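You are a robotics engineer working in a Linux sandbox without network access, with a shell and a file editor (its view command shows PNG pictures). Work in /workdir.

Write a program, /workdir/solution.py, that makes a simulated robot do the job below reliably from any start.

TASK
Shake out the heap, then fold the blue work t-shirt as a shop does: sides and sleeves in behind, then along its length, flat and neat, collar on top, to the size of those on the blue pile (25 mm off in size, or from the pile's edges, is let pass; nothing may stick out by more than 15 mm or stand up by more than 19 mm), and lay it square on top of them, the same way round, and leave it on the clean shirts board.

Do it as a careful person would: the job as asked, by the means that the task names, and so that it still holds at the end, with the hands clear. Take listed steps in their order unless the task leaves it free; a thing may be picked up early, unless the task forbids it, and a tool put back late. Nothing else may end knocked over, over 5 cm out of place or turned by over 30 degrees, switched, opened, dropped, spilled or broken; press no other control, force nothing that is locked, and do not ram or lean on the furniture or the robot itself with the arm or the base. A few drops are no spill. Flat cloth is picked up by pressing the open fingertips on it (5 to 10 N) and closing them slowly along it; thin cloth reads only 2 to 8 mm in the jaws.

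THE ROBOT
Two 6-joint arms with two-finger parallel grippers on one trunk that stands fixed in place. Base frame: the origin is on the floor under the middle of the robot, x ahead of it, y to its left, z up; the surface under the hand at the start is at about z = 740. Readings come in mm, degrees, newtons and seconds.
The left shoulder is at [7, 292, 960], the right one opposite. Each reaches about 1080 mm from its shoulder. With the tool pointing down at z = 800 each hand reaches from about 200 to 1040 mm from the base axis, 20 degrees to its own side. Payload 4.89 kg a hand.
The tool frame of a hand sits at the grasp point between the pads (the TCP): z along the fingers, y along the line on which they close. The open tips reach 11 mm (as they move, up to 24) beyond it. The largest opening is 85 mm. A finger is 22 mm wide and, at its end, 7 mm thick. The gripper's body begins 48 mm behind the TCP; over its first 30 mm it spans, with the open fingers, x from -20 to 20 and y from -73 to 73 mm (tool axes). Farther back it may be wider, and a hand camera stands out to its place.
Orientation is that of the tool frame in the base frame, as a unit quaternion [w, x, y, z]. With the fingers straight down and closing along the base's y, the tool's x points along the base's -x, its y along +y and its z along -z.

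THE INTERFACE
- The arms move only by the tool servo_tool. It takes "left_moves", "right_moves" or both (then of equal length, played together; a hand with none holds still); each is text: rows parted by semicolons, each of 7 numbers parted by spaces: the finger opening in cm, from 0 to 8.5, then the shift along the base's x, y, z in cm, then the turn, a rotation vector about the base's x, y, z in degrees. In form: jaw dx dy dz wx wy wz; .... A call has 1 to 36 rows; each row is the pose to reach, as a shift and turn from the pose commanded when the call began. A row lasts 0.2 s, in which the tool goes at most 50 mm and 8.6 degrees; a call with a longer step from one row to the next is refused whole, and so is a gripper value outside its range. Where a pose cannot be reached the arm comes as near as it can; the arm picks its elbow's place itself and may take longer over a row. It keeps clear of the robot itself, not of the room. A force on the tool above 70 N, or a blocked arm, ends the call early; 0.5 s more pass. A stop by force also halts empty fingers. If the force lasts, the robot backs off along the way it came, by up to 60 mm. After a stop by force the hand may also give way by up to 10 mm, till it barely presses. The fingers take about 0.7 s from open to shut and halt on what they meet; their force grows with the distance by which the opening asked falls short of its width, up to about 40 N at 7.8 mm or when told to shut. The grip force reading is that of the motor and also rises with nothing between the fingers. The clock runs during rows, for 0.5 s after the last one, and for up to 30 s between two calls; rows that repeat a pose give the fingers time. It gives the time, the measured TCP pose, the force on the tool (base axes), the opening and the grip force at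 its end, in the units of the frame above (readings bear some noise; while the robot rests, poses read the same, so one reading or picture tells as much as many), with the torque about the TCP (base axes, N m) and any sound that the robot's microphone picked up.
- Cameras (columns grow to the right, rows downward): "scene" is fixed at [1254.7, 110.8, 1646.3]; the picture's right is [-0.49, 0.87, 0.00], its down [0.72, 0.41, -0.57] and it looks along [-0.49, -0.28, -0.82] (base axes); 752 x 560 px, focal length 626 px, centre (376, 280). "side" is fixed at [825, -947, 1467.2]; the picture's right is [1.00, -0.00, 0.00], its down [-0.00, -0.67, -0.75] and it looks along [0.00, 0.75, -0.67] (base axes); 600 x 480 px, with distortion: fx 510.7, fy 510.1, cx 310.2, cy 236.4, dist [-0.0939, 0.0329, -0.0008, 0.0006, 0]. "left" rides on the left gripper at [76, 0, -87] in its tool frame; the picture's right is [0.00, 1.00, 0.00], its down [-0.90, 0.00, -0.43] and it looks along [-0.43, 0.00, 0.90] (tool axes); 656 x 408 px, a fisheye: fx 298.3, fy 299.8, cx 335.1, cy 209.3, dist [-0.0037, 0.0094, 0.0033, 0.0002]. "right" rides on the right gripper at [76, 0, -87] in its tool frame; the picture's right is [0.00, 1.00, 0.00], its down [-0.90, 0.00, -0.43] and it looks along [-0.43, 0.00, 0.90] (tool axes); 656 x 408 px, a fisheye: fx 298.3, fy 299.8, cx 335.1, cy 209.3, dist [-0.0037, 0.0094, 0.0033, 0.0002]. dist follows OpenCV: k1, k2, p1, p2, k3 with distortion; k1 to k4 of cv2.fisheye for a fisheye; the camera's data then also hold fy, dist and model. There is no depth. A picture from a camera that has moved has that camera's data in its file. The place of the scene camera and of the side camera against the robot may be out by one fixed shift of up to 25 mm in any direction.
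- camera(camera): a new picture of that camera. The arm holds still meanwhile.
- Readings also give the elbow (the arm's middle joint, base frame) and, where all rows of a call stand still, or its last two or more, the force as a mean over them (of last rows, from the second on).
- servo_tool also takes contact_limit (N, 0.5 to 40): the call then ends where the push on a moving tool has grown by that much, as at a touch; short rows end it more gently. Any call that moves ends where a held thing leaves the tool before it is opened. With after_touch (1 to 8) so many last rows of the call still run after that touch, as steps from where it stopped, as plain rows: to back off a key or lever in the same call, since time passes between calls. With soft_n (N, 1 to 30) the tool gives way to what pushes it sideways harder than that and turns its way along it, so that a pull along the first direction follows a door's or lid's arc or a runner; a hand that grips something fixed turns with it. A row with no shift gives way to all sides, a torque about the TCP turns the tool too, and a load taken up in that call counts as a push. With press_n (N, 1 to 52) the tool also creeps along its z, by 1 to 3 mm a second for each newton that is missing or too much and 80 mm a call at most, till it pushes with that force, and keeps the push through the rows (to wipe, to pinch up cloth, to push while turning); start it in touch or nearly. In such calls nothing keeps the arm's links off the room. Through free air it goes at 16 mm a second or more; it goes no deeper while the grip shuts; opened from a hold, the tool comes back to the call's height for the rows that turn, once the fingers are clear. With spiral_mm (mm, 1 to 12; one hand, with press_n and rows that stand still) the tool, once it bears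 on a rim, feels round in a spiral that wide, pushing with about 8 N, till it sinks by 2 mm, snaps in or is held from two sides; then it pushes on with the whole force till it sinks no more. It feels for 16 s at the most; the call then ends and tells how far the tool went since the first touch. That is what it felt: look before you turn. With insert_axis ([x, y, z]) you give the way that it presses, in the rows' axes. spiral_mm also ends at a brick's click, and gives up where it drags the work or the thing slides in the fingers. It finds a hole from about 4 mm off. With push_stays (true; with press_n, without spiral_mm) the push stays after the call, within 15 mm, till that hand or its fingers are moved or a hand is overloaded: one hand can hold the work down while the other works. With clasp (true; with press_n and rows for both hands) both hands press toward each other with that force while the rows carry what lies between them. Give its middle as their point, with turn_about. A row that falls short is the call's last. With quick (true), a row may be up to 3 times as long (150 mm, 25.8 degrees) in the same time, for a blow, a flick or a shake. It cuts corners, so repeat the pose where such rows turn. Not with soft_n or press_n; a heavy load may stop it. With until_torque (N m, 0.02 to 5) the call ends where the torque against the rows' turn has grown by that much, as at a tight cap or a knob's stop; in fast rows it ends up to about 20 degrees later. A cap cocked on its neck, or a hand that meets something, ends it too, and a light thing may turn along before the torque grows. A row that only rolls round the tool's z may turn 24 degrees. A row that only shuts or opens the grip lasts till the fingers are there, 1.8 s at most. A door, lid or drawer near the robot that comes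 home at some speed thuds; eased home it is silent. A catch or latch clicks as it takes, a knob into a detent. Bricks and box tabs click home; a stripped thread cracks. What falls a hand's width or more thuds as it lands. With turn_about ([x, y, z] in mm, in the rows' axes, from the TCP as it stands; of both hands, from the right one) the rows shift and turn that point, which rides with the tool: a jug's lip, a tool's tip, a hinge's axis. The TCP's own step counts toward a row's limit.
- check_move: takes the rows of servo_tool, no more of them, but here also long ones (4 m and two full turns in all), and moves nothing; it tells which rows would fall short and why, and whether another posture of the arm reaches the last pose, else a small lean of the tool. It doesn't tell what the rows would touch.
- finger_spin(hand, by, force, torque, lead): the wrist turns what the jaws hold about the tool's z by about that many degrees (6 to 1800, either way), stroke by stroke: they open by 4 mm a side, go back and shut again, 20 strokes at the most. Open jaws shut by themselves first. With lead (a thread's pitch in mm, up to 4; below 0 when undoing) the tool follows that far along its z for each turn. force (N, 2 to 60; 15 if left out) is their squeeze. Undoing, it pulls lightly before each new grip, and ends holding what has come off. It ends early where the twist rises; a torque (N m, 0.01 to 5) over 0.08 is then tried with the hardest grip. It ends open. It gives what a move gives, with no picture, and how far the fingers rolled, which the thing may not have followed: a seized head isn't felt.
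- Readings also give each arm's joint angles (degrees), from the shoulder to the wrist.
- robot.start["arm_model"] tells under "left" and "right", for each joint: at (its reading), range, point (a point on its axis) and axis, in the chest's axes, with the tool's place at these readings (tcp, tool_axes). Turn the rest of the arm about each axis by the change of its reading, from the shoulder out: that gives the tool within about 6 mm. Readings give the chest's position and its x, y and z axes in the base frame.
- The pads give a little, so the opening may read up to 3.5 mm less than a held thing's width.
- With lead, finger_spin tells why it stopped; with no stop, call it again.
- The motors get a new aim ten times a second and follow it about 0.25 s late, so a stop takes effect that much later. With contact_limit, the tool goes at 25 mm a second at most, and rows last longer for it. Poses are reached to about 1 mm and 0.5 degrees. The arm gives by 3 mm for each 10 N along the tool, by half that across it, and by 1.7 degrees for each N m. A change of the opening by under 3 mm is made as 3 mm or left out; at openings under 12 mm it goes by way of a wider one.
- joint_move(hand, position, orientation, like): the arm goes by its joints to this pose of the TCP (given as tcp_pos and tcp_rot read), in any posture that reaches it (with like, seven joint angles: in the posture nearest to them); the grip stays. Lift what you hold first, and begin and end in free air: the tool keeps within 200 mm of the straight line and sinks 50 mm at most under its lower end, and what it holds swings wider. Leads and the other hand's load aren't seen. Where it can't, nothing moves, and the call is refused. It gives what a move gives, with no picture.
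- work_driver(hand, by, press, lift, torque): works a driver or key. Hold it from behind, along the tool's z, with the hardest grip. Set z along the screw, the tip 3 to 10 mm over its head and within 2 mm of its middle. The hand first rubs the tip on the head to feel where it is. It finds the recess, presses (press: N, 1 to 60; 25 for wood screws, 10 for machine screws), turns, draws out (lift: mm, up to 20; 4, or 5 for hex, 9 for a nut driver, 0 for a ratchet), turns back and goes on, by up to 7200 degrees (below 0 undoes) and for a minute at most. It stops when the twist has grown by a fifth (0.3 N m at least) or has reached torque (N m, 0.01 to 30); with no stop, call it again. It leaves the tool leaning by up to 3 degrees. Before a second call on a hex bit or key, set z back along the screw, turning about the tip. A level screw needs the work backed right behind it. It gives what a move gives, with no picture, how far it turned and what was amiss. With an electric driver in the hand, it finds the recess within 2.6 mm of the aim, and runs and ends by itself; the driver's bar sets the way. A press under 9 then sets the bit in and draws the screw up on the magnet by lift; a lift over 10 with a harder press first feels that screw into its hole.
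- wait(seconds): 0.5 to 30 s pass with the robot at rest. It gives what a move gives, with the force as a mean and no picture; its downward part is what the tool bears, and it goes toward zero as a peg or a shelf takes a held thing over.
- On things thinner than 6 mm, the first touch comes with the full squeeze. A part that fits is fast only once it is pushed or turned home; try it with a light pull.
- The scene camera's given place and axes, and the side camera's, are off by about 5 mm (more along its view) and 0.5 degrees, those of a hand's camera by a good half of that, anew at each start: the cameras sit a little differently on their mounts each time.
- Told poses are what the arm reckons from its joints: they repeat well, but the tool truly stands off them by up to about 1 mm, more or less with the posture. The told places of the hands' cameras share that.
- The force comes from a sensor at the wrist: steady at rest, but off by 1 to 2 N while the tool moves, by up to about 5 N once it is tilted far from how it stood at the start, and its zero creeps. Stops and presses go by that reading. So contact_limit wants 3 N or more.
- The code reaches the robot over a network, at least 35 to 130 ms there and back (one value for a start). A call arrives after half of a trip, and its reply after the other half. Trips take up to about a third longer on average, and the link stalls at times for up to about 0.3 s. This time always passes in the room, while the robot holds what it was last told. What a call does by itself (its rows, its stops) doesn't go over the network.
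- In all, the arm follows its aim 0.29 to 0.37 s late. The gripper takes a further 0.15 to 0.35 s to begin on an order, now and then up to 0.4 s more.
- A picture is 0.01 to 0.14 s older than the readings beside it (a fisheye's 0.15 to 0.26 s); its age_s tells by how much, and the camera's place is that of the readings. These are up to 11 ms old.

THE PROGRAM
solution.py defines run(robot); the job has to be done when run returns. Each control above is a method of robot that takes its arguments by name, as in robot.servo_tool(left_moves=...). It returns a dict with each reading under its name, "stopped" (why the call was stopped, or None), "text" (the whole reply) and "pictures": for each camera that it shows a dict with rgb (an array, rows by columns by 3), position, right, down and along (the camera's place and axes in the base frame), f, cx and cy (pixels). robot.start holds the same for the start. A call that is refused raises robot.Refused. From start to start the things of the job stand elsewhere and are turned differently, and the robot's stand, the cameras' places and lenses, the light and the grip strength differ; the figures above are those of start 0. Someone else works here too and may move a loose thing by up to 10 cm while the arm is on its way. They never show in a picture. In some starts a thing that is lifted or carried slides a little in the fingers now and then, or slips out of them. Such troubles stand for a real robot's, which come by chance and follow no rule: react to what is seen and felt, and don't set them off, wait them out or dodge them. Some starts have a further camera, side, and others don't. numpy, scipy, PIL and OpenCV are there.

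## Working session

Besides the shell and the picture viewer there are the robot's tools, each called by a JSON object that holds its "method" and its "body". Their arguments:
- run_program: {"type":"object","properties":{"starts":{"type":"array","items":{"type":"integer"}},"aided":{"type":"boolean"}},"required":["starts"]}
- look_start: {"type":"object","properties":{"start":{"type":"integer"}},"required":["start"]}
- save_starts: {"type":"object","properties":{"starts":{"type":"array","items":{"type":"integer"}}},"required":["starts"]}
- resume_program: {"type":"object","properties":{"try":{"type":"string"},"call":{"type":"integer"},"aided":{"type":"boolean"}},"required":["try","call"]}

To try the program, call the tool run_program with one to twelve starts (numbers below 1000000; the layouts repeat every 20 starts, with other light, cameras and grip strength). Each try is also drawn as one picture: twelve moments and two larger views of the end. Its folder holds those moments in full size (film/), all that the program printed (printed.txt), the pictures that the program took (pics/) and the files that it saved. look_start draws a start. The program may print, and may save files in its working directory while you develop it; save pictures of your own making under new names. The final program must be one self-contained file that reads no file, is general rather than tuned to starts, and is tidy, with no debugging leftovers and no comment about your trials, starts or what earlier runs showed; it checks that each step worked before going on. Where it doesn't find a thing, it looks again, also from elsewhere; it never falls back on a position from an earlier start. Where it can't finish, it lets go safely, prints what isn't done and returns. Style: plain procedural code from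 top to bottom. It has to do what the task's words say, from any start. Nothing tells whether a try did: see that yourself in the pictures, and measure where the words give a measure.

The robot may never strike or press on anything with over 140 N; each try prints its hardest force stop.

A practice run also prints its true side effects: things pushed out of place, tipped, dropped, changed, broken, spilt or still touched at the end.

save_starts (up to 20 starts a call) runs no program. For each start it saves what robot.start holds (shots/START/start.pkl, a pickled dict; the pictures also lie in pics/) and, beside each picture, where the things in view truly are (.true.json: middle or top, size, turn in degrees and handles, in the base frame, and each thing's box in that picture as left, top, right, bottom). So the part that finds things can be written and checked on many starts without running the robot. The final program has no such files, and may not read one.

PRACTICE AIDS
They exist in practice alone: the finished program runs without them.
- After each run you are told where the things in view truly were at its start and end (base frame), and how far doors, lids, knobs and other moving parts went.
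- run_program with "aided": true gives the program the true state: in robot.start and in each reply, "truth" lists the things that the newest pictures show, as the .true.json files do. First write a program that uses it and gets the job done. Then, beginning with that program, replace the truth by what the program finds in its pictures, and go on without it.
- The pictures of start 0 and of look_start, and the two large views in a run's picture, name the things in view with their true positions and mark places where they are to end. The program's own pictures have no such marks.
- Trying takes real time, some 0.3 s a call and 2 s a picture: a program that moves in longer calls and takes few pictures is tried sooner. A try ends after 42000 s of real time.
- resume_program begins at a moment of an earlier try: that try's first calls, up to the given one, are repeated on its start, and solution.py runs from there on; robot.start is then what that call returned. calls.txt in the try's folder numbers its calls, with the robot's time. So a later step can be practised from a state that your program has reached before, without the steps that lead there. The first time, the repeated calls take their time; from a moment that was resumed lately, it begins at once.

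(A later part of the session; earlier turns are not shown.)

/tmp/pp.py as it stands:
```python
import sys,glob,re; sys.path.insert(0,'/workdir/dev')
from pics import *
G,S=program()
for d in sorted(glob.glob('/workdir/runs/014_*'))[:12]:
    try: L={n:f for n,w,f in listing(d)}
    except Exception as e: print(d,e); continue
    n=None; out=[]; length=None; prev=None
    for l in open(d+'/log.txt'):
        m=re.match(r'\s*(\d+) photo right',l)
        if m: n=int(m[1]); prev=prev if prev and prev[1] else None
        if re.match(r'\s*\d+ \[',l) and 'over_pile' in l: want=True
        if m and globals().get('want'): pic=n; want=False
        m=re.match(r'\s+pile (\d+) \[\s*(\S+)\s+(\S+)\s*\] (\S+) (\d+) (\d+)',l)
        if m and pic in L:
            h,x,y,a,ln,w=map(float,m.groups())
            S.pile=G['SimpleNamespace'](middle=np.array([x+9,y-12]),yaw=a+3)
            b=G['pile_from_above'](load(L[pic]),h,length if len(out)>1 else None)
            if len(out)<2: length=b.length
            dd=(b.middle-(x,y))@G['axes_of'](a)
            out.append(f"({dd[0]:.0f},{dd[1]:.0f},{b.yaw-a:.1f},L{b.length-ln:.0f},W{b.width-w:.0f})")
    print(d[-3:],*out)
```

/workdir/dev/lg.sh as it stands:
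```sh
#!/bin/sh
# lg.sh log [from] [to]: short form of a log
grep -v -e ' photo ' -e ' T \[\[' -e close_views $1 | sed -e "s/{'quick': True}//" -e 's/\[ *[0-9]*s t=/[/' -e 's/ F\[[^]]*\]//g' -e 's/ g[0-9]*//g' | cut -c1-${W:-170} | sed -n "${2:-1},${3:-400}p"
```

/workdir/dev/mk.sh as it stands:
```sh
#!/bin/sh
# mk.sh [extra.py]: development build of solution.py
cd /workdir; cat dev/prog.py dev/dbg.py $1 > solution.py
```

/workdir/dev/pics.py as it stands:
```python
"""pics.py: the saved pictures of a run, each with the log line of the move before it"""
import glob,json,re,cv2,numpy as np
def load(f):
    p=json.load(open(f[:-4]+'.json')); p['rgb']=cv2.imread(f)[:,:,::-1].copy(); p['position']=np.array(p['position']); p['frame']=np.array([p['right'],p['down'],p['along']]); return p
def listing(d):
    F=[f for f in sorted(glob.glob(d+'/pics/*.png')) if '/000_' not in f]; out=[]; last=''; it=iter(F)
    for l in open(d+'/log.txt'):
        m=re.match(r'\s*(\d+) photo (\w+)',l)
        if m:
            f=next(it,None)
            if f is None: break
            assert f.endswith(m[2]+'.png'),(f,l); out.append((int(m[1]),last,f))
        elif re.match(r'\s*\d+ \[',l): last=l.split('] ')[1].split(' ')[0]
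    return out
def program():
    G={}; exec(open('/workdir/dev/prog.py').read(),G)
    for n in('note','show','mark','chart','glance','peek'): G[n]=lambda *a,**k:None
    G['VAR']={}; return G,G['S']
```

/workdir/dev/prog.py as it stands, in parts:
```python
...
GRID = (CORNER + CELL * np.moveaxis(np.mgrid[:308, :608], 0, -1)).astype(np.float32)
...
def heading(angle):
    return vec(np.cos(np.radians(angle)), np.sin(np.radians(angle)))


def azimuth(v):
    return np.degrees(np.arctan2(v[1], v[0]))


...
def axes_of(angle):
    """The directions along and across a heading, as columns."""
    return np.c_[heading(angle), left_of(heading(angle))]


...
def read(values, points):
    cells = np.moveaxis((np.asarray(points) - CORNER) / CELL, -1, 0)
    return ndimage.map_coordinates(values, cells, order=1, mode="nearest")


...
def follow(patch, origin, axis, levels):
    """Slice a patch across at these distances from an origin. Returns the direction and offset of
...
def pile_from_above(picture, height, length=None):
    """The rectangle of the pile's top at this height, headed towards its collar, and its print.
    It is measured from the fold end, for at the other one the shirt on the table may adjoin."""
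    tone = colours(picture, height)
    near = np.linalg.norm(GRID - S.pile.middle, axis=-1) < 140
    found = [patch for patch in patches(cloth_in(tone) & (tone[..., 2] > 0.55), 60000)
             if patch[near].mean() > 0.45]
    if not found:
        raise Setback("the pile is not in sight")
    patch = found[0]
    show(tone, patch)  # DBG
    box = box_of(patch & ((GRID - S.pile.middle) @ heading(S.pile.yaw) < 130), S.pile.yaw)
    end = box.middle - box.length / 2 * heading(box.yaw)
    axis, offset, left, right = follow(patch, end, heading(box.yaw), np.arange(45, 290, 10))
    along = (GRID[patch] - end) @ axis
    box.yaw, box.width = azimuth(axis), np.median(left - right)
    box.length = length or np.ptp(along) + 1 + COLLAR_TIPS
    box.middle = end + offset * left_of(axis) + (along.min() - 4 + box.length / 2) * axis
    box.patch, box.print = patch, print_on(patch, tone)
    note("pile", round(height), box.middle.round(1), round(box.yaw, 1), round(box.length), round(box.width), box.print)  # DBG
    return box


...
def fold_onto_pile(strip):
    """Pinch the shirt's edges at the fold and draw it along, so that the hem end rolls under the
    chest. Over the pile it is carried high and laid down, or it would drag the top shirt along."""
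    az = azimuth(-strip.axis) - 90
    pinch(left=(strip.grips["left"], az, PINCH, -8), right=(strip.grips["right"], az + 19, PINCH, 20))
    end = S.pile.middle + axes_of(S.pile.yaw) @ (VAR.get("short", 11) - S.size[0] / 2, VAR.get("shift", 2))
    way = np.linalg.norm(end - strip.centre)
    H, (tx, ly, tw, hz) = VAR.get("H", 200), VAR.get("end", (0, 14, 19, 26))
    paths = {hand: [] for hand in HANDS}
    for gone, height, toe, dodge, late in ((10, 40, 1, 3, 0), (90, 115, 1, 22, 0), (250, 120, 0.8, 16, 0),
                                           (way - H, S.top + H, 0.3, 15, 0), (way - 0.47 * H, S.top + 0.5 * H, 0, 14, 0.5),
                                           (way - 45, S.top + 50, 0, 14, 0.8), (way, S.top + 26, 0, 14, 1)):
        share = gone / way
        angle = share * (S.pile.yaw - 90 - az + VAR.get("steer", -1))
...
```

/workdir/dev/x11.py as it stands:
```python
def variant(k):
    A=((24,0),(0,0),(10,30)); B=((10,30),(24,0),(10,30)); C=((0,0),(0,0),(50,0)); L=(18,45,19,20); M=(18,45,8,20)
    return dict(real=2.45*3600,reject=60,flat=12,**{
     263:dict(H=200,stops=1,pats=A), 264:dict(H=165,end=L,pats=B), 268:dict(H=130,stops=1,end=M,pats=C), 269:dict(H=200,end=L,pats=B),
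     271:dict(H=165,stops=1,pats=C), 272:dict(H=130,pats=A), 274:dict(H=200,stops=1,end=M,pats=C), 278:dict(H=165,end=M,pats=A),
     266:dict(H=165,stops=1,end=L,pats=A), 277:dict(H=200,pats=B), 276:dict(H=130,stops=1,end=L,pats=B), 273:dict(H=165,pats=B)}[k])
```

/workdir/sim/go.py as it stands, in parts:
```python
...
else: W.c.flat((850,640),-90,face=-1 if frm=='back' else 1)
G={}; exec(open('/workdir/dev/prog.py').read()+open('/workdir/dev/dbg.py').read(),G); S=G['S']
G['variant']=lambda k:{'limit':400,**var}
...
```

View /workdir/v/a.png

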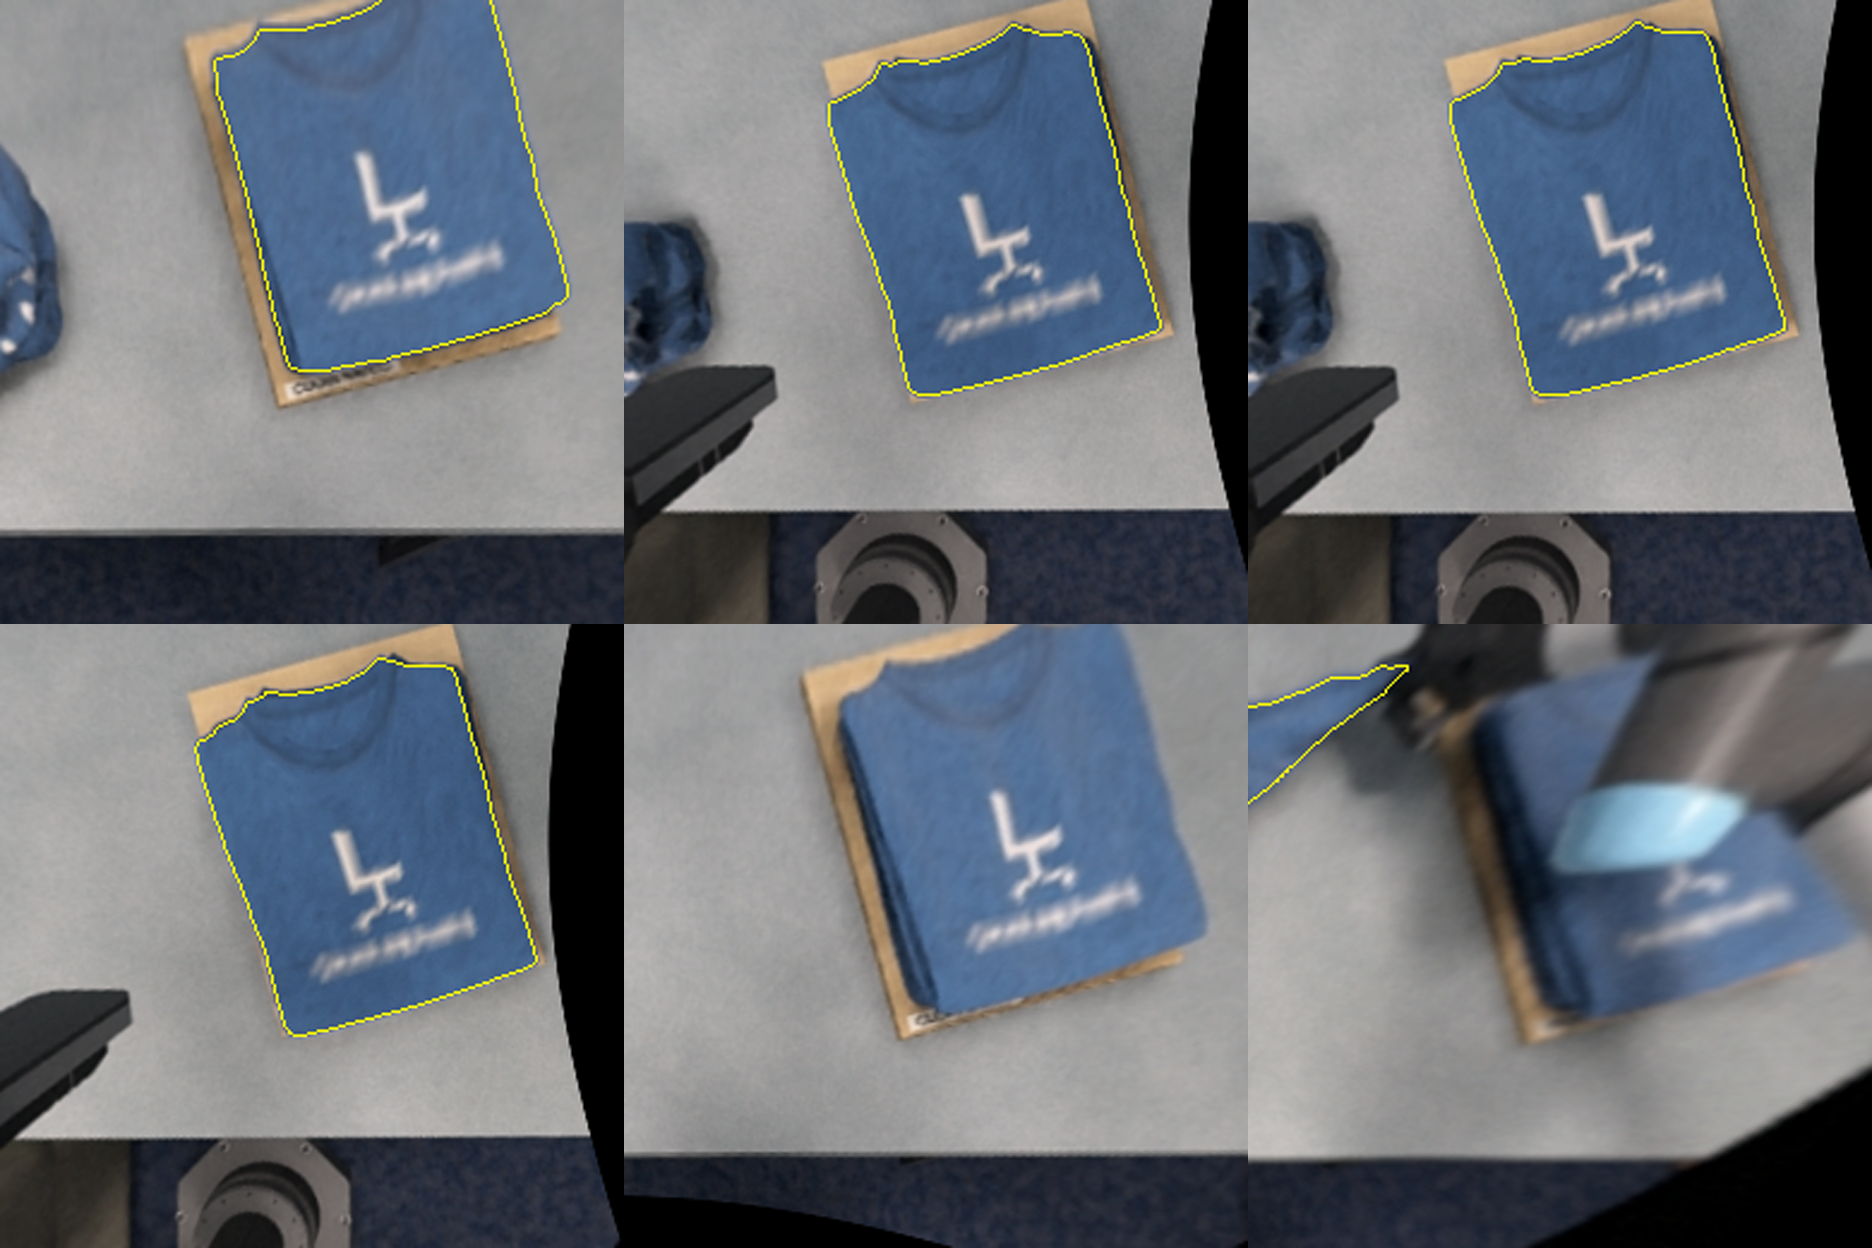

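```bash
cd /workdir; python3 - <<'E'
p=open('dev/prog.py').read()
p=p.replace('''    axis, offset, left, right = follow(patch, end, heading(box.yaw), np.arange(45, 290, 10))
    along = (GRID[patch] - end) @ axis
    box.yaw, box.width = azimuth(axis), np.median(left - right)
''','''    axis, offset = follow(patch, end, heading(box.yaw), np.arange(45, 290, 10))[:2]
    along, across = ((GRID[patch] - end) @ axes_of(azimuth(axis))).T
    box.yaw, box.width = azimuth(axis), np.ptp(across) + 1
''')
p=p.replace('VAR.get("shift", 2))','VAR.get("shift", 3))')
open('dev/prog.py','w').write(p)
E
python3 /tmp/pp.py | cut -c1-120; (TAG=p timeout 570 python3 -u sim/go.py 18 a flat "dict(limit=400,reject=60,stops=1,H=165,end=(18,45,8,20),pats=((10,30),))" 2>&1 | tail -30); sh dev/lg.sh /tmp/w/p_start18/log.txt | tail -42
```

```text
240 (0,1,-0.2,L0,W-1) (0,2,-0.5,L0,W-0) (1,1,-0.1,L1,W-0) (1,3,-0.4,L0,W-0) (1,3,-0.8,L1,W-1) (2,3,-0.8,L2,W-0) (-8,-1,-
241 (0,1,-0.6,L1,W-1) (0,1,-0.4,L0,W-0) (0,1,-0.3,L0,W-0) (0,2,-0.1,L0,W-0) (1,3,-1.0,L1,W-0) (0,2,-0.2,L0,W-0) (1,2,-0.
242 (0,1,-0.3,L0,W-1) (0,1,-0.3,L0,W-1) (0,1,-0.2,L0,W-0) (1,3,-0.8,L2,W-0) (1,2,-0.3,L1,W-0) (2,2,-0.2,L3,W-1) (-12,-1,
245 (0,1,-0.1,L-0,W-0) (0,-0,0.3,L1,W0)
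246 (0,1,-0.1,L-0,W-0) (0,1,-0.2,L-0,W0) (0,1,-0.1,L1,W-1) (-0,3,-1.1,L-0,W-1) (1,1,-0.2,L2,W-1) (1,1,-0.1,L3,W0) (-16,2
247 (0,1,-0.5,L0,W-1) (0,1,-0.2,L0,W0) (1,0,-0.1,L1,W-1) (1,2,-0.3,L1,W0) (1,3,-0.9,L1,W-1) (1,2,-0.4,L2,W-0) (1,1,-0.4,
250 (1,2,-0.8,L1,W-1) (1,2,-0.8,L1,W-1)
253 (-0,-0,0.1,L-0,W0) (0,1,-0.4,L0,W0) (1,1,-0.4,L2,W-0) (1,2,-0.4,L1,W0) (1,3,-0.8,L1,W-0) (1,1,0.2,L2,W-1) (2,1,0.2,L
255 (-1,-1,0.8,L-1,W1) (0,1,-0.0,L-0,W-1) (0,1,-0.2,L1,W0) (1,3,-1.0,L-0,W-0) (1,2,-0.3,L2,W-0) (1,1,0.1,L2,W-1) (-4,-0,
256 (0,1,-0.2,L0,W-0) (1,1,-0.6,L1,W-1) (1,1,-0.5,L1,W-0) (-0,3,-0.7,L-1,W-0) (1,2,-0.5,L1,W-1) (1,2,-0.5,L2,W-0) (-1,-4
257 (0,1,-0.4,L0,W-1) (1,2,-0.6,L0,W-0) (0,1,-0.7,L0,W-0) (1,1,-0.1,L1,W-0) (1,2,-0.5,L0,W-1) (1,2,-0.4,L2,W-0) (2,2,-0.
259 (-0,-1,0.5,L-0,W0) (-0,-1,0.5,L-0,W0) (0,1,-0.5,L-0,W-0) (0,2,-0.5,L1,W-1) (1,2,-0.4,L2,W-0) (2,2,-0.5,L2,W-0) (1,2,
clasp gaps [18.3, 13.7]
clasp gaps [18.1, 13.9]
WARN call 55 of 13 rows {('right', 'arms1-4'): (19, 9)} {'left': [878.0, 334.0, 768.0], 'right': [640.0, 362.0, 769.0]}
WARN call 58 of 20 rows {('right', 'arms1-4'): (28, 0)} {'left': [800.0, -184.0, 976.0], 'right': [578.0, -163.0, 976.0]}
clasp gaps [30.5, 25.5]
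clasp gaps [28.7, 27.3]
The shirt lies folded on the pile.
t 132 board [ 909. -350.   -1.] along -197.0 194.0 across -128.0 178.0 top 832.0 real 111
 45 [61.3] bring_board>shift_board {'turn_about': [154.10311610171027, 163.76586206449846, 0.0]} l:[667,38,3,-97,1,-18] w0.0 r:[615,-371,3,83,2,12] w0.0
 46 [63.0] bring_board>shift_board>move  l:[670,60,173,-97,1,-18] w0.0 r:[612,-393,173,83,2,12] w0.0
 47 [65.1] look_at_pile>over_pile>move  l:[605,400,440,0,20,0] w85.0 r:[671,-224,410,90,0,0] w85.0
      pile 41 [ 690.9 -178.4] 83.0 389 293 None
 49 [67.0] nb2>nudge_board>move  l:[605,400,440,0,20,0] w85.0 r:[665,-391,63,83,1,12] w0.0
 50 [68.9] nb2>nudge_board>move  l:[605,400,440,0,20,0] w85.0 r:[670,-351,3,83,1,12] w0.0
 51 [70.6] nb2>nudge_board>move  l:[605,400,440,0,20,0] w85.0 r:[668,-363,173,83,1,12] w0.0
 52 [72.3] look_at_pile>over_pile>move  l:[605,400,440,0,20,0] w85.0 r:[671,-223,410,90,0,0] w85.0
      pile 41 [ 693.7 -154.7] 82.9 389 293 [773.02527 422.16916]
 54 [75.4] fold_onto_pile>pinch>move  l:[874,335,4,-7,-8,1] w36.0 r:[648,364,7,12,21,4] w36.0
 55 [77.1] fold_onto_pile>pinch>work_jaws {'press_n': 7} l:[874,335,4,-7,-8,1] w13.0 r:[648,364,6,12,21,4] w13.0
 56 [79.0] stack_shirt>fold_onto_pile>pinch  l:[874,335,8,-7,-8,1] w3.0 r:[648,364,10,12,21,4] w3.0
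 57 [83.5] stack_shirt>fold_onto_pile>move  l:[805,-189,213,-8,13,-12] w3.0 r:[580,-157,213,11,5,14] w3.0
 58 [84.8] stack_shirt>fold_onto_pile>move  l:[794,-276,131,-8,18,-17] w3.0 r:[568,-244,128,5,13,28] w3.0
 59 [86.5] stack_shirt>fold_onto_pile>move  l:[784,-353,74,-8,26,-28] w3.0 r:[558,-320,68,0,24,42] w3.0
 60 [87.8] stack_shirt>fold_onto_pile>let_go  l:[765,-332,109,-8,26,-28] w30.0 r:[542,-350,98,0,24,42] w30.0
 61 [91.5] stack_shirt>fold_onto_pile>move  l:[605,400,440,0,20,0] w85.0 r:[542,-350,188,0,24,42] w30.0
      stack heights [48.         58.17657471 74.34279785 86.07132324 91.69116211] rim 41.0
      pat [-128. -107.] 10 30
 70 [98.8] check_stack>pat>move  l:[605,400,440,0,20,0] w85.0 r:[784,-295,102,83,0,0] w10.0
 71 [99.7] stack_shirt>check_stack>pat {'contact_limit': 7} l:[605,400,440,0,20,0] w85.0 r:[784,-295,52,83,0,0] w10.0
 72 [101.2] check_stack>pat>work_jaws  l:[605,400,440,0,20,0] w85.0 r:[784,-294,52,83,0,0] w40.0
 73 [102.1] check_stack>pat>move  l:[605,400,440,0,20,0] w85.0 r:[784,-294,122,83,0,0] w40.0
      stack heights [48.         58.17657471 74.34279785 86.07132324 91.69116211] rim 41.0
 82 [109.2] note_outline>over_pile>move  l:[605,400,440,0,20,0] w85.0 r:[674,-200,410,90,0,0] w85.0
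      pile 48 [ 678.7 -158.2] 84.9 389 325 [ 673.73785 -215.85158]
      own [[-192.0, 190.0], [-143.0, 169.0]] rim [-199. -144.] [183. 179.] outline [-5.4 14.4  2. ]
      shift [ 694. -155.   83.] [ 793. -236.   60.] 1 55 {'left': 4.1328125, 'right': 0.0}
 84 [111.3] bring_board>shift_board>move  l:[670,92,72,-97,0,-16] w0.0 r:[612,-372,72,83,1,12] w0.0
 85 [112.2] bring_board>shift_board {'contact_limit': 8} l:[670,92,3,-97,0,-16] w0.0 r:[612,-372,3,83,1,12] w0.0
 86 [114.7] bring_board>shift_board {'turn_about': [82.82308188796208, 222.41489211565874, 0.0]} l:[852,-26,3,-120,-6,-15] w0.0 r:[646,-382,3,60,6,10] w0.0
 87 [116.4] bring_board>shift_board>move  l:[869,4,173,-120,-2,-16] w0.0 r:[629,-412,173,60,6,10] w0.0
 88 [118.9] look_at_pile>over_pile>move  l:[605,400,440,0,20,0] w85.0 r:[773,-281,410,90,0,0] w85.0
      pile 48 [ 777.2 -234.2] 61.4 389 324 [ 749.3104  -283.67255]
      shift [ 792. -237.   59.] [ 902. -349.   -2.] 0 61 {'left': 15.453125, 'right': 0.0}
 90 [121.8] bring_board>shift_board>move  l:[603,-186,73,-31,26,-6] w0.0 r:[928,-379,72,149,-7,6] w0.0
 91 [122.7] bring_board>shift_board {'contact_limit': 8} l:[603,-186,4,-31,26,-6] w0.0 r:[928,-379,3,149,-7,6] w0.0
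 92 [127.2] bring_board>shift_board {'turn_about': [-138.66081923841455, 144.60984166931354, 0.0]} l:[855,-187,4,-92,7,-26] w0.0 r:[843,-509,3,88,2,10] w0.0
 93 [128.9] bring_board>shift_board>move  l:[856,-153,174,-92,7,-26] w0.0 r:[842,-543,173,88,2,10] w0.0
 94 [131.6] look_at_pile>over_pile>move  l:[605,400,440,0,20,0] w85.0 r:[882,-394,410,90,8,0] w85.0
      pile 48 [ 897.5 -332.7] -0.1 389 323 [ 839.2269  -331.14713]
      end 22:56:51 cpu 84.7
```

```bash
cd /workdir; sed -i 's/VAR.get("shift", 3))/VAR.get("shift", 0))/' dev/prog.py; sh dev/mk.sh dev/x11.py; cp dev/prog.py dev/prog_015.py; python3 -c "exec(open('solution.py').read()); print('ok')"
```

```text
ok
```

{"method": "run_program", "body": {"starts": [263,264,268,269,271,272,274,278,266,277,276,273], "aided": true}}

```text
start 263: the program ran to its end; ended at 345 s after 185 calls; force stops 0; side effects: none; picture: runs/015_start263/film.png
truly, at the start (base frame, mm): clean shirts board top [909.0, -339.0, 781.0], turned -74.0 degrees; blue work t-shirt middle [823.0, 37.0, 784.0], its own corners (two of the hem, then the upper outer ends) [[917.0, 45.0, 743.0], [813.0, 19.0, 742.0], [904.0, 162.0, 752.0], [892.0, -22.0, 741.0]], the middle of its top edge [714.0, 69.0, 744.0], 12% lying open; folded work t-shirt middle [900.0, -337.0, 778.0], turned -73.0 degrees
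truly, at the end (base frame, mm): clean shirts board top [908.0, -338.0, 781.0], turned -74.0 degrees; blue work t-shirt middle [872.0, -337.0, 800.0], its own corners (two of the hem, then the upper outer ends) [[980.0, -269.0, 796.0], [1002.0, -323.0, 799.0], [914.0, -277.0, 797.0], [969.0, -372.0, 811.0]], the middle of its top edge [1056.0, -281.0, 790.0], 30% lying open; folded work t-shirt middle [899.0, -337.0, 778.0], turned -72.0 degrees; folded work t-shirt middle [914.0, -340.0, 758.0], turned -75.0 degrees; clean shirts board middle [908.0, -338.0, 744.0], turned -74.0 degrees
The shirt lies folded on the pile.

start 264: the program ran to its end; ended at 342 s after 180 calls; force stops 0; side effects: none; picture: runs/015_start264/film.png
truly, at the start (base frame, mm): clean shirts board top [940.0, -388.0, 781.0], turned -79.0 degrees; blue work t-shirt middle [823.0, 37.0, 784.0], its own corners (two of the hem, then the upper outer ends) [[917.0, 45.0, 743.0], [813.0, 19.0, 742.0], [904.0, 162.0, 752.0], [892.0, -22.0, 741.0]], the middle of its top edge [714.0, 69.0, 744.0], 12% lying open; folded work t-shirt middle [932.0, -385.0, 778.0], turned -77.0 degrees
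truly, at the end (base frame, mm): clean shirts board top [940.0, -382.0, 781.0], turned -78.0 degrees; blue work t-shirt middle [912.0, -387.0, 800.0], its own corners (two of the hem, then the upper outer ends) [[1026.0, -310.0, 796.0], [1038.0, -412.0, 797.0], [950.0, -334.0, 798.0], [1009.0, -422.0, 808.0]], the middle of its top edge [1097.0, -348.0, 790.0], 29% lying open; folded work t-shirt middle [930.0, -380.0, 778.0], turned -77.0 degrees; folded work t-shirt middle [946.0, -380.0, 758.0], turned -79.0 degrees; clean shirts board middle [940.0, -382.0, 744.0], turned -78.0 degrees
The shirt lies folded on the pile.

start 268: the program ran to its end; ended at 307 s after 176 calls; force stops 0; side effects: none; picture: runs/015_start268/film.png
truly, at the start (base frame, mm): clean shirts board top [859.0, -427.0, 781.0], turned -80.0 degrees; blue work t-shirt middle [807.0, 83.0, 784.0], its own corners (two of the hem, then the upper outer ends) [[713.0, 75.0, 743.0], [817.0, 101.0, 742.0], [726.0, -42.0, 752.0], [738.0, 142.0, 741.0]], the middle of its top edge [916.0, 51.0, 744.0], 12% lying open; folded work t-shirt middle [850.0, -424.0, 778.0], turned -79.0 degrees; folded work t-shirt middle [866.0, -422.0, 758.0], turned -81.0 degrees; clean shirts board middle [859.0, -427.0, 744.0], turned -80.0 degrees
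truly, at the end (base frame, mm): clean shirts board top [856.0, -424.0, 781.0], turned -79.0 degrees; blue work t-shirt middle [838.0, -438.0, 799.0], its own corners (two of the hem, then the upper outer ends) [[950.0, -376.0, 795.0], [960.0, -434.0, 798.0], [904.0, -375.0, 797.0], [909.0, -443.0, 810.0]], the middle of its top edge [1024.0, -422.0, 790.0], 29% lying open; folded work t-shirt middle [847.0, -422.0, 778.0], turned -78.0 degrees; folded work t-shirt middle [863.0, -420.0, 758.0], turned -80.0 degrees; clean shirts board middle [856.0, -424.0, 744.0], turned -79.0 degrees
The shirt lies folded on the pile.

start 269: the program ran to its end; ended at 503 s after 227 calls; force stops 0; side effects: none; picture: runs/015_start269/film.png
truly, at the start (base frame, mm): clean shirts board top [919.0, -438.0, 781.0], turned -102.0 degrees; blue work t-shirt middle [807.0, 83.0, 784.0], its own corners (two of the hem, then the upper outer ends) [[713.0, 75.0, 743.0], [817.0, 101.0, 742.0], [726.0, -42.0, 752.0], [738.0, 142.0, 741.0]], the middle of its top edge [916.0, 51.0, 744.0], 12% lying open
truly, at the end (base frame, mm): clean shirts board top [916.0, -430.0, 781.0], turned -100.0 degrees; blue work t-shirt middle [904.0, -434.0, 801.0], its own corners (two of the hem, then the upper outer ends) [[1021.0, -412.0, 804.0], [1018.0, -507.0, 798.0], [968.0, -421.0, 794.0], [979.0, -524.0, 813.0]], the middle of its top edge [1089.0, -462.0, 790.0], 30% lying open; folded work t-shirt middle [908.0, -425.0, 778.0], turned -99.0 degrees; folded work t-shirt middle [923.0, -436.0, 758.0], turned -102.0 degrees; clean shirts board middle [916.0, -430.0, 744.0], turned -100.0 degrees
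The shirt lies folded on the pile.

start 271: the program ran to its end; ended at 311 s after 160 calls; force stops 0; side effects: none; picture: runs/015_start271/film.png
truly, at the start (base frame, mm): clean shirts board top [864.0, -339.0, 781.0], turned -89.0 degrees; blue work t-shirt middle [823.0, 37.0, 784.0], its own corners (two of the hem, then the upper outer ends) [[917.0, 45.0, 743.0], [813.0, 19.0, 742.0], [904.0, 162.0, 752.0], [892.0, -22.0, 741.0]], the middle of its top edge [714.0, 69.0, 744.0], 12% lying open
truly, at the end (base frame, mm): clean shirts board top [864.0, -336.0, 781.0], turned -89.0 degrees; blue work t-shirt middle [839.0, -332.0, 801.0], its own corners (two of the hem, then the upper outer ends) [[957.0, -277.0, 795.0], [958.0, -371.0, 797.0], [910.0, -290.0, 796.0], [920.0, -353.0, 803.0]], the middle of its top edge [1025.0, -327.0, 790.0], 30% lying open; folded work t-shirt middle [855.0, -333.0, 778.0], turned -88.0 degrees; folded work t-shirt middle [872.0, -337.0, 758.0], turned -90.0 degrees; clean shirts board middle [864.0, -336.0, 744.0], turned -89.0 degrees
The shirt lies folded on the pile.

start 272: the program ran to its end; ended at 346 s after 168 calls; force stops 0; side effects: none; picture: runs/015_start272/film.png
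truly, at the start (base frame, mm): clean shirts board top [923.0, -447.0, 781.0], turned -81.0 degrees; blue work t-shirt middle [823.0, 37.0, 784.0], its own corners (two of the hem, then the upper outer ends) [[917.0, 45.0, 743.0], [813.0, 19.0, 742.0], [904.0, 162.0, 752.0], [892.0, -22.0, 741.0]], the middle of its top edge [714.0, 69.0, 744.0], 12% lying open
truly, at the end (base frame, mm): clean shirts board top [922.0, -450.0, 781.0], turned -81.0 degrees; blue work t-shirt middle [888.0, -453.0, 799.0], its own corners (two of the hem, then the upper outer ends) [[1006.0, -403.0, 795.0], [1020.0, -459.0, 799.0], [939.0, -384.0, 800.0], [978.0, -499.0, 811.0]], the middle of its top edge [1075.0, -428.0, 790.0], 29% lying open; folded work t-shirt middle [913.0, -448.0, 778.0], turned -80.0 degrees; folded work t-shirt middle [929.0, -444.0, 758.0], turned -82.0 degrees; clean shirts board middle [922.0, -450.0, 744.0], turned -81.0 degrees
The shirt lies folded on the pile.

start 274: the program ran to its end; ended at 365 s after 198 calls; force stops 0; side effects: none; picture: runs/015_start274/film.png
truly, at the start (base frame, mm): clean shirts board top [877.0, -425.0, 781.0], turned -105.0 degrees; blue work t-shirt middle [823.0, 37.0, 784.0], its own corners (two of the hem, then the upper outer ends) [[917.0, 45.0, 743.0], [813.0, 19.0, 742.0], [904.0, 162.0, 752.0], [892.0, -22.0, 741.0]], the middle of its top edge [714.0, 69.0, 744.0], 12% lying open; folded work t-shirt middle [870.0, -419.0, 778.0], turned -103.0 degrees; folded work t-shirt middle [883.0, -426.0, 758.0], turned -106.0 degrees; clean shirts board middle [877.0, -425.0, 744.0], turned -105.0 degrees
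truly, at the end (base frame, mm): clean shirts board top [877.0, -422.0, 781.0], turned -104.0 degrees; blue work t-shirt middle [855.0, -414.0, 799.0], its own corners (two of the hem, then the upper outer ends) [[991.0, -401.0, 795.0], [971.0, -486.0, 799.0], [935.0, -391.0, 797.0], [909.0, -488.0, 807.0]], the middle of its top edge [1034.0, -468.0, 790.0], 30% lying open; folded work t-shirt middle [869.0, -417.0, 778.0], turned -103.0 degrees; folded work t-shirt middle [882.0, -424.0, 758.0], turned -106.0 degrees; clean shirts board middle [877.0, -422.0, 744.0], turned -104.0 degrees
The shirt lies folded on the pile.

start 278: the program ran to its end; ended at 343 s after 148 calls; force stops 0; side effects: work tee is still touched; picture: runs/015_start278/film.png
truly, at the start (base frame, mm): clean shirts board top [908.0, -352.0, 781.0], turned -92.0 degrees; blue work t-shirt middle [807.0, 83.0, 784.0], its own corners (two of the hem, then the upper outer ends) [[713.0, 75.0, 743.0], [817.0, 101.0, 742.0], [726.0, -42.0, 752.0], [738.0, 142.0, 741.0]], the middle of its top edge [916.0, 51.0, 744.0], 12% lying open
truly, at the end (base frame, mm): clean shirts board top [908.0, -352.0, 781.0], turned -92.0 degrees; blue work t-shirt middle [669.0, -84.0, 1421.0], its own corners (two of the hem, then the upper outer ends) [[651.0, -72.0, 1154.0], [682.0, -113.0, 1125.0], [652.0, -100.0, 1672.0], [645.0, -109.0, 1662.0]], the middle of its top edge [630.0, -158.0, 1363.0], 8% lying open
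Another try: the sides are not folded in evenly.

start 266: the program ran to its end; ended at 330 s after 153 calls; force stops 0; side effects: work tee is still touched; picture: runs/015_start266/film.png
truly, at the start (base frame, mm): clean shirts board top [923.0, -352.0, 781.0], turned -81.0 degrees; blue work t-shirt middle [807.0, 83.0, 784.0], its own corners (two of the hem, then the upper outer ends) [[713.0, 75.0, 743.0], [817.0, 101.0, 742.0], [726.0, -42.0, 752.0], [738.0, 142.0, 741.0]], the middle of its top edge [916.0, 51.0, 744.0], 12% lying open
truly, at the end (base frame, mm): clean shirts board top [923.0, -352.0, 781.0], turned -81.0 degrees; blue work t-shirt middle [952.0, 298.0, 752.0], its own corners (two of the hem, then the upper outer ends) [[732.0, 95.0, 746.0], [1089.0, -101.0, 746.0], [951.0, 407.0, 771.0], [967.0, 610.0, 746.0]], the middle of its top edge [830.0, 536.0, 742.0], 42% lying open
Another try: the left hand lost the cloth.

start 277: the program ran to its end; ended at 325 s after 156 calls; force stops 0; side effects: none; picture: runs/015_start277/film.png
truly, at the start (base frame, mm): clean shirts board top [915.0, -398.0, 781.0], turned -100.0 degrees; blue work t-shirt middle [823.0, 37.0, 784.0], its own corners (two of the hem, then the upper outer ends) [[917.0, 45.0, 743.0], [813.0, 19.0, 742.0], [904.0, 162.0, 752.0], [892.0, -22.0, 741.0]], the middle of its top edge [714.0, 69.0, 744.0], 12% lying open; folded work t-shirt middle [907.0, -393.0, 778.0], turned -99.0 degrees; folded work t-shirt middle [922.0, -404.0, 758.0], turned -102.0 degrees; clean shirts board middle [915.0, -398.0, 744.0], turned -100.0 degrees
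truly, at the end (base frame, mm): clean shirts board top [914.0, -396.0, 781.0], turned -100.0 degrees; blue work t-shirt middle [890.0, -386.0, 800.0], its own corners (two of the hem, then the upper outer ends) [[1019.0, -376.0, 796.0], [1019.0, -432.0, 799.0], [949.0, -334.0, 797.0], [962.0, -456.0, 804.0]], the middle of its top edge [1073.0, -423.0, 790.0], 29% lying open; folded work t-shirt middle [907.0, -392.0, 778.0], turned -99.0 degrees; folded work t-shirt middle [921.0, -403.0, 758.0], turned -102.0 degrees; clean shirts board middle [914.0, -396.0, 744.0], turned -100.0 degrees
The shirt lies folded on the pile.

start 276: the program ran to its end; ended at 338 s after 186 calls; force stops 0; side effects: none; picture: runs/015_start276/film.png
truly, at the start (base frame, mm): clean shirts board top [865.0, -338.0, 781.0], turned -101.0 degrees; blue work t-shirt middle [823.0, 37.0, 784.0], its own corners (two of the hem, then the upper outer ends) [[917.0, 45.0, 743.0], [813.0, 19.0, 742.0], [904.0, 162.0, 752.0], [892.0, -22.0, 741.0]], the middle of its top edge [714.0, 69.0, 744.0], 12% lying open; folded work t-shirt middle [858.0, -332.0, 778.0], turned -100.0 degrees; folded work t-shirt middle [872.0, -343.0, 758.0], turned -102.0 degrees; clean shirts board middle [865.0, -338.0, 744.0], turned -101.0 degrees
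truly, at the end (base frame, mm): clean shirts board top [863.0, -334.0, 781.0], turned -100.0 degrees; blue work t-shirt middle [837.0, -327.0, 800.0], its own corners (two of the hem, then the upper outer ends) [[956.0, -310.0, 794.0], [944.0, -364.0, 797.0], [923.0, -294.0, 797.0], [910.0, -372.0, 803.0]], the middle of its top edge [1021.0, -368.0, 790.0], 30% lying open; folded work t-shirt middle [855.0, -329.0, 778.0], turned -99.0 degrees; folded work t-shirt middle [870.0, -340.0, 758.0], turned -101.0 degrees; clean shirts board middle [863.0, -334.0, 744.0], turned -100.0 degrees
The shirt lies folded on the pile.

start 273: the program ran to its end; ended at 358 s after 169 calls; force stops 0; side effects: none; picture: runs/015_start273/film.png
truly, at the start (base frame, mm): clean shirts board top [887.0, -447.0, 781.0], turned -99.0 degrees; blue work t-shirt middle [823.0, 37.0, 784.0], its own corners (two of the hem, then the upper outer ends) [[917.0, 45.0, 743.0], [813.0, 19.0, 742.0], [904.0, 162.0, 752.0], [892.0, -22.0, 741.0]], the middle of its top edge [714.0, 69.0, 744.0], 12% lying open; folded work t-shirt middle [880.0, -442.0, 778.0], turned -98.0 degrees; folded work t-shirt middle [895.0, -454.0, 758.0], turned -100.0 degrees; clean shirts board middle [887.0, -447.0, 744.0], turned -99.0 degrees
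truly, at the end (base frame, mm): clean shirts board top [885.0, -445.0, 781.0], turned -99.0 degrees; blue work t-shirt middle [856.0, -430.0, 800.0], its own corners (two of the hem, then the upper outer ends) [[978.0, -427.0, 796.0], [983.0, -472.0, 797.0], [923.0, -378.0, 798.0], [929.0, -507.0, 810.0]], the middle of its top edge [1042.0, -463.0, 790.0], 29% lying open; folded work t-shirt middle [877.0, -440.0, 778.0], turned -98.0 degrees; folded work t-shirt middle [892.0, -451.0, 758.0], turned -101.0 degrees; clean shirts board middle [885.0, -445.0, 744.0], turned -99.0 degrees
The shirt lies folded on the pile.
```

```bash
cd /workdir; for d in runs/015_*; do echo "== $d $(head -1 $d/log.txt | sed 's/.*flat.: 12, //' | cut -c1-110)"; grep -E "stack heights|  pat |own |SETBACK|REFUSED|time limit|NOT DONE|Traceback|^ +end [0-9]" $d/log.txt | grep -v share | cut -c1-150; grep " T \[\[" $d/log.txt | tail -1 | cut -c1-260; done
```

```text
== runs/015_start263 'H': 200, 'stops': 1, 'pats': ((24, 0), (0, 0), (10, 30))} 22:58:18
      stack heights [61. 73. 83. 91. 93.] rim 39.0
      pat [-144.   94.] 24 0
      stack heights [59. 73. 81. 83. 85.] rim 39.0
      pat [-134.   88.] 0 0
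      stack heights [59. 73. 81. 83. 85.] rim 39.0
      pat [-137.   72.] 10 30
      stack heights [59. 73. 81. 85. 85.] rim 39.0
      own [[-200.0, 169.0], [-138.0, 154.0]] rim [-196. -138.] [183. 156.] outline [-13.3   9.1   0.9]
      end 01:03:40 cpu 12.5
         T [[980,-269,796],[1002,-323,799],[914,-277,797],[969,-372,811],[1056,-281,790]] 0.3 824.0 [872, -337, 800] [[992, -149, 786], [676, -266, 801], [762, -516, 793], [1086, -394, 802]]
== runs/015_start264 'H': 165, 'end': (18, 45, 19, 20), 'pats': ((10, 30), (24, 0), (10, 30))} 22:58:18
      stack heights [57. 69. 75. 79. 81.] rim 33.0
      pat [-75. 111.] 10 30
      stack heights [57. 69. 75. 81. 81.] rim 33.0
      pat [-136.   94.] 24 0
      stack heights [59. 69. 75. 79. 81.] rim 33.0
      pat [-48. 118.] 10 30
      stack heights [59. 69. 75. 77. 79.] rim 33.0
      own [[-190.0, 164.0], [-144.0, 150.0]] rim [-185. -144.] [183. 146.] outline [-4.5 -1.3 -0. ]
      end 00:59:16 cpu 12.3
         T [[1026,-310,796],[1038,-412,797],[950,-334,798],[1009,-422,808],[1097,-348,790]] 0.29 822.0 [912, -387, 800] [[1033, -205, 789], [726, -287, 802], [782, -555, 810], [1119, -458, 790]]
== runs/015_start266 'H': 165, 'stops': 1, 'end': (18, 45, 19, 20), 'pats': ((24, 0), (0, 0), (10, 30))} 22:58:14
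      SETBACK the left hand lost the cloth
      time limit
      end 01:25:39 cpu 8.5
         T [[718,106,755],[1038,-114,789],[953,408,770],[967,610,746],[831,536,742]] 0.41 802.0 [952, 298, 753] [[1039, 601, 763], [822, 540, 750], [716, 107, 742], [1041, -123, 783]]
== runs/015_start268 'H': 130, 'stops': 1, 'end': (18, 45, 8, 20), 'pats': ((0, 0), (0, 0), (50, 0))} 22:58:43
      stack heights [53. 65. 73. 77. 79.] rim 27.0
      pat [ 46. -35.] 0 0
      stack heights [53. 65. 71. 75. 77.] rim 27.0
      pat [-119.  -86.] 0 0
      stack heights [51. 63. 69. 73. 77.] rim 27.0
      pat [-21. 108.] 50 0
      stack heights [53. 65. 71. 75. 75.] rim 27.0
      own [[-188.0, 157.0], [-153.0, 135.0]] rim [-184. -163.] [186. 135.] outline [ -1.1 -11.1   0.1]
      end 00:41:26 cpu 11.8
         T [[950,-376,795],[960,-434,798],[904,-375,797],[909,-443,810],[1024,-422,790]] 0.29 823.0 [838, -438, 799] [[979, -279, 797], [648, -348, 806], [702, -596, 804], [1029, -556, 785]]
== runs/015_start269 'H': 200, 'end': (18, 45, 19, 20), 'pats': ((10, 30), (24, 0), (10, 30))} 22:58:42
      stack heights [61. 75. 83. 91. 93.] rim 35.0
      pat [-106.   36.] 10 30
      stack heights [61. 75. 81. 83. 85.] rim 35.0
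      own [[-184.0, 156.0], [-149.0, 141.0]] rim [-181. -151.] [188. 135.] outline [-0.1 -5.6 -1.1]
      end 01:34:24 cpu 13.4
         T [[1021,-412,804],[1018,-507,798],[968,-421,794],[979,-524,813],[1089,-462,790]] 0.3 825.0 [904, -434, 801] [[753, -270, 798], [715, -531, 798], [1032, -599, 809], [1093, -324, 797]]
== runs/015_start271 'H': 165, 'stops': 1, 'pats': ((0, 0), (0, 0), (50, 0))} 22:58:47
      stack heights [53. 69. 75. 81. 83.] rim 31.0
      pat [ 16. -27.] 0 0
      stack heights [53. 69. 75. 79. 79.] rim 31.0
      own [[-191.0, 155.0], [-144.0, 154.0]] rim [-186. -145.] [184. 152.] outline [-5.3  1.6  0.7]
      end 00:50:42 cpu 10.0
         T [[957,-277,795],[958,-371,797],[910,-290,796],[920,-353,803],[1025,-327,790]] 0.3 824.0 [839, -332, 801] [[1001, -183, 796], [667, -206, 804], [683, -471, 808], [1023, -449, 795]]
== runs/015_start272 'H': 130, 'pats': ((24, 0), (0, 0), (10, 30))} 22:58:18
      stack heights [65. 73. 81. 83. 87.] rim 41.0
      pat [-181.  105.] 24 0
      stack heights [65. 73. 79. 83. 83.] rim 41.0
      own [[-199.0, 165.0], [-144.0, 150.0]] rim [-194. -143.] [182. 145.] outline [-14.   -0.6  -0.4]
      end 01:02:52 cpu 10.6
         T [[1006,-403,795],[1020,-459,799],[939,-384,800],[978,-499,811],[1075,-428,790]] 0.29 821.0 [888, -453, 799] [[1033, -288, 805], [699, -347, 802], [755, -618, 803], [1090, -545, 802]]
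== runs/015_start273 'H': 165, 'pats': ((10, 30), (24, 0), (10, 30))} 22:58:48
      stack heights [59. 75. 83. 87. 89.] rim 39.0
      pat [-146.  117.] 10 30
      stack heights [61. 75. 81. 85. 85.] rim 39.0
      own [[-197.0, 152.0], [-135.0, 151.0]] rim [-193. -136.] [179. 149.] outline [-10.5   5.    0.8]
      end 01:03:43 cpu 10.6
         T [[978,-427,796],[983,-472,797],[923,-378,798],[929,-507,810],[1042,-463,790]] 0.29 824.0 [856, -430, 800] [[712, -277, 813], [679, -539, 813], [1022, -584, 804], [1042, -315, 790]]
== runs/015_start274 'H': 200, 'stops': 1, 'end': (18, 45, 8, 20), 'pats': ((0, 0), (0, 0), (50, 0))} 22:58:18
      stack heights [55. 65. 73. 79. 79.] rim 31.0
      pat [-139.   84.] 0 0
      stack heights [57. 65. 73. 75. 77.] rim 31.0
      pat [-133.   87.] 0 0
      stack heights [57. 65. 73. 75. 77.] rim 31.0
      pat [-138.   75.] 50 0
      stack heights [57. 65. 73. 77. 77.] rim 31.0
      own [[-190.0, 168.0], [-147.0, 152.0]] rim [-190. -149.] [185. 151.] outline [-5.6  3.4 -2.6]
      end 00:59:15 cpu 12.8
         T [[991,-401,795],[971,-486,799],[935,-391,797],[909,-488,807],[1034,-468,790]] 0.3 824.0 [855, -414, 799] [[736, -235, 799], [670, -503, 799], [985, -590, 798], [1051, -318, 789]]
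== runs/015_start276 'H': 130, 'stops': 1, 'end': (18, 45, 19, 20), 'pats': ((10, 30), (24, 0), (10, 30))} 22:58:48
      stack heights [55. 71. 79. 87. 87.] rim 35.0
      pat [ 20. -32.] 10 30
      stack heights [57. 69. 77. 81. 81.] rim 35.0
      pat [ 11. -26.] 24 0
      stack heights [57. 69. 77. 79. 81.] rim 35.0
      pat [ -1. -20.] 10 30
      stack heights [57. 69. 77. 81. 81.] rim 35.0
      own [[-190.0, 167.0], [-150.0, 145.0]] rim [-187. -149.] [184. 149.] outline [-7.5  1.3 -0.6]
      end 01:00:03 cpu 12.5
         T [[956,-310,794],[944,-364,797],[923,-294,797],[910,-372,803],[1021,-368,790]] 0.3 825.0 [837, -327, 800] [[697, -169, 806], [661, -440, 808], [1002, -474, 804], [1034, -227, 799]]
== runs/015_start277 'H': 200, 'pats': ((10, 30), (24, 0), (10, 30))} 22:58:18
      stack heights [57. 69. 75. 79. 79.] rim 33.0
      own [[-193.0, 152.0], [-141.0, 154.0]] rim [-191. -140.] [181. 151.] outline [-6.1  2.9  2.6]
      end 00:51:07 cpu 9.3
         T [[1019,-376,796],[1019,-432,799],[949,-334,797],[962,-456,804],[1073,-423,790]] 0.29 822.0 [890, -386, 800] [[741, -234, 806], [709, -496, 805], [1050, -545, 801], [1071, -267, 795]]
== runs/015_start278 'H': 165, 'end': (18, 45, 8, 20), 'pats': ((24, 0), (0, 0), (10, 30))} 22:58:47
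      SETBACK the sides are not folded in evenly
      time limit
      end 01:25:54 cpu 9.0
         T [[929,389,742],[936,445,751],[836,52,742],[820,43,748],[1071,-103,762]] 0.31 819.0 [970, 181, 760] [[1018, 604, 765], [1008, 605, 759], [820, 43, 748], [1071, -103, 762]]
```

```bash
cat /tmp/ld.py /tmp/r2.py
```

```text
import sys,re,glob; sys.path.insert(0,'/workdir/dev'); from pics import *
def stacks(pattern='/workdir/runs/014_*'):
    """yield (name, k, pictures, pile(middle,yaw,len,wid), rim, true top, over picture)"""
    for d in sorted(glob.glob(pattern)):
        L=listing(d); lines=open(d+'/log.txt').read().split('\n'); pile=None; n=0; k=0; top=None; byn={a:(w,f) for a,w,f in L}; cv=[]; pn=None
        for l in lines:
            m=re.match(r'\s*(\d+) photo (\w+)',l)
            if m:
                n=int(m[1])
                if n in byn and 'check_stack>close_views' in byn[n][0] and m[2]=='right': cv.append(byn[n][1])
            m=re.match(r'\s+pile (\d+) \[\s*(\S+)\s+(\S+?)\s*\] (\S+) (\d+) (\d+)',l)
            if m and int(m[1])<48: pile=[float(v) for v in m.groups()[1:]]; pn=n
            m=re.match(r'\s+T (\S+) (\S+) (\S+)',l)
            if m: top=float(m[3]); own=json.loads(m[1])
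            m=re.match(r'\s+stack heights .* rim (\S+)',l)
            if m:
                nxt=[f for a,w,f in L if a>n and 'check_stack>over_pile' in w]
                yield dict(name=d[-3:],k=k,files=cv[-4:],pile=pile,rim=float(m[1]),top=top,own=own,over=nxt[0] if nxt else None,before=byn[pn][1],line=l.strip()); k+=1
if __name__=='__main__':
    for s in stacks(): print(s['name'],s['k'],s['pile'],s['rim'],s['top'],s['line'],len(s['files']),s['over'])
import sys; sys.path.insert(0,'/tmp'); from ld import *
from scipy import ndimage
G,S=program(); globals().update({k:G[k] for k in('heading','left_of','weave','redraw','blur','TABLE','relative')})
def surface(A,B,levels,r=5,thr=.35):
    ag=np.array([blur(a,r)/(blur(b,r)+.1) for a,b in zip(A,B)])
    H=levels[ag.argmax(0)]; sure=ag.max(0)>thr
    smooth=sure&(ndimage.maximum_filter(H,3)-ndimage.minimum_filter(H,3)<=4)
    lab,n=ndimage.label(smooth); big=np.bincount(lab[smooth]).argmax()
    return H,sure,ndimage.binary_fill_holes(lab==big)&(lab==big),ag.max(0)
tiles=[]
for s in stacks():
    if s['k']: continue
    z=np.load('/tmp/e/v%s_%d.npz'%(s['name'],s['k'])); H,sure,main,ag=surface(np.float32(z['A']),np.float32(z['B']),z['levels'])
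    m=np.median(H[main]); 
    im=cv2.applyColorMap(np.uint8(np.clip((H-m+20)/45,0,1)*255),cv2.COLORMAP_TURBO); im[~sure]=0; im[sure&~main]//=3
    mid=np.array(s['pile'][:2]); yaw=s['pile'][2]
    along,across=np.meshgrid(np.arange(-225,226,1.5),np.arange(-185,186,1.5),indexing='ij')
    plane=mid+along[...,None]*heading(yaw)+across[...,None]*left_of(heading(yaw))
    rgb=np.uint8(np.clip(redraw(load(s['over']),np.dstack([plane,np.full(along.shape,TABLE+m-6)]))[...,::-1]*1.2,0,255))
    for a in (im,rgb):
        cv2.rectangle(a,(int((185-s['pile'][4]/2)/1.5),int((225-s['pile'][3]/2)/1.5)),(int((185+s['pile'][4]/2)/1.5),int((225+s['pile'][3]/2)/1.5)),(0,255,255),1)
    t=np.vstack([im[::-1,::-1],rgb[::-1,::-1]]).copy()
    cv2.putText(t,'%s true %d est %d'%(s['name'],s['top'],H[main].max()-m),(3,14),0,.5,(255,255,255),1); tiles.append(t)
    print(s['name'],s['top'],m-s['rim'],np.percentile(H[main]-m,[90,99,99.9,100]))
cv2.imwrite('/tmp/a.png',np.vstack([np.hstack(tiles[:5]),np.hstack(tiles[5:])]))
```

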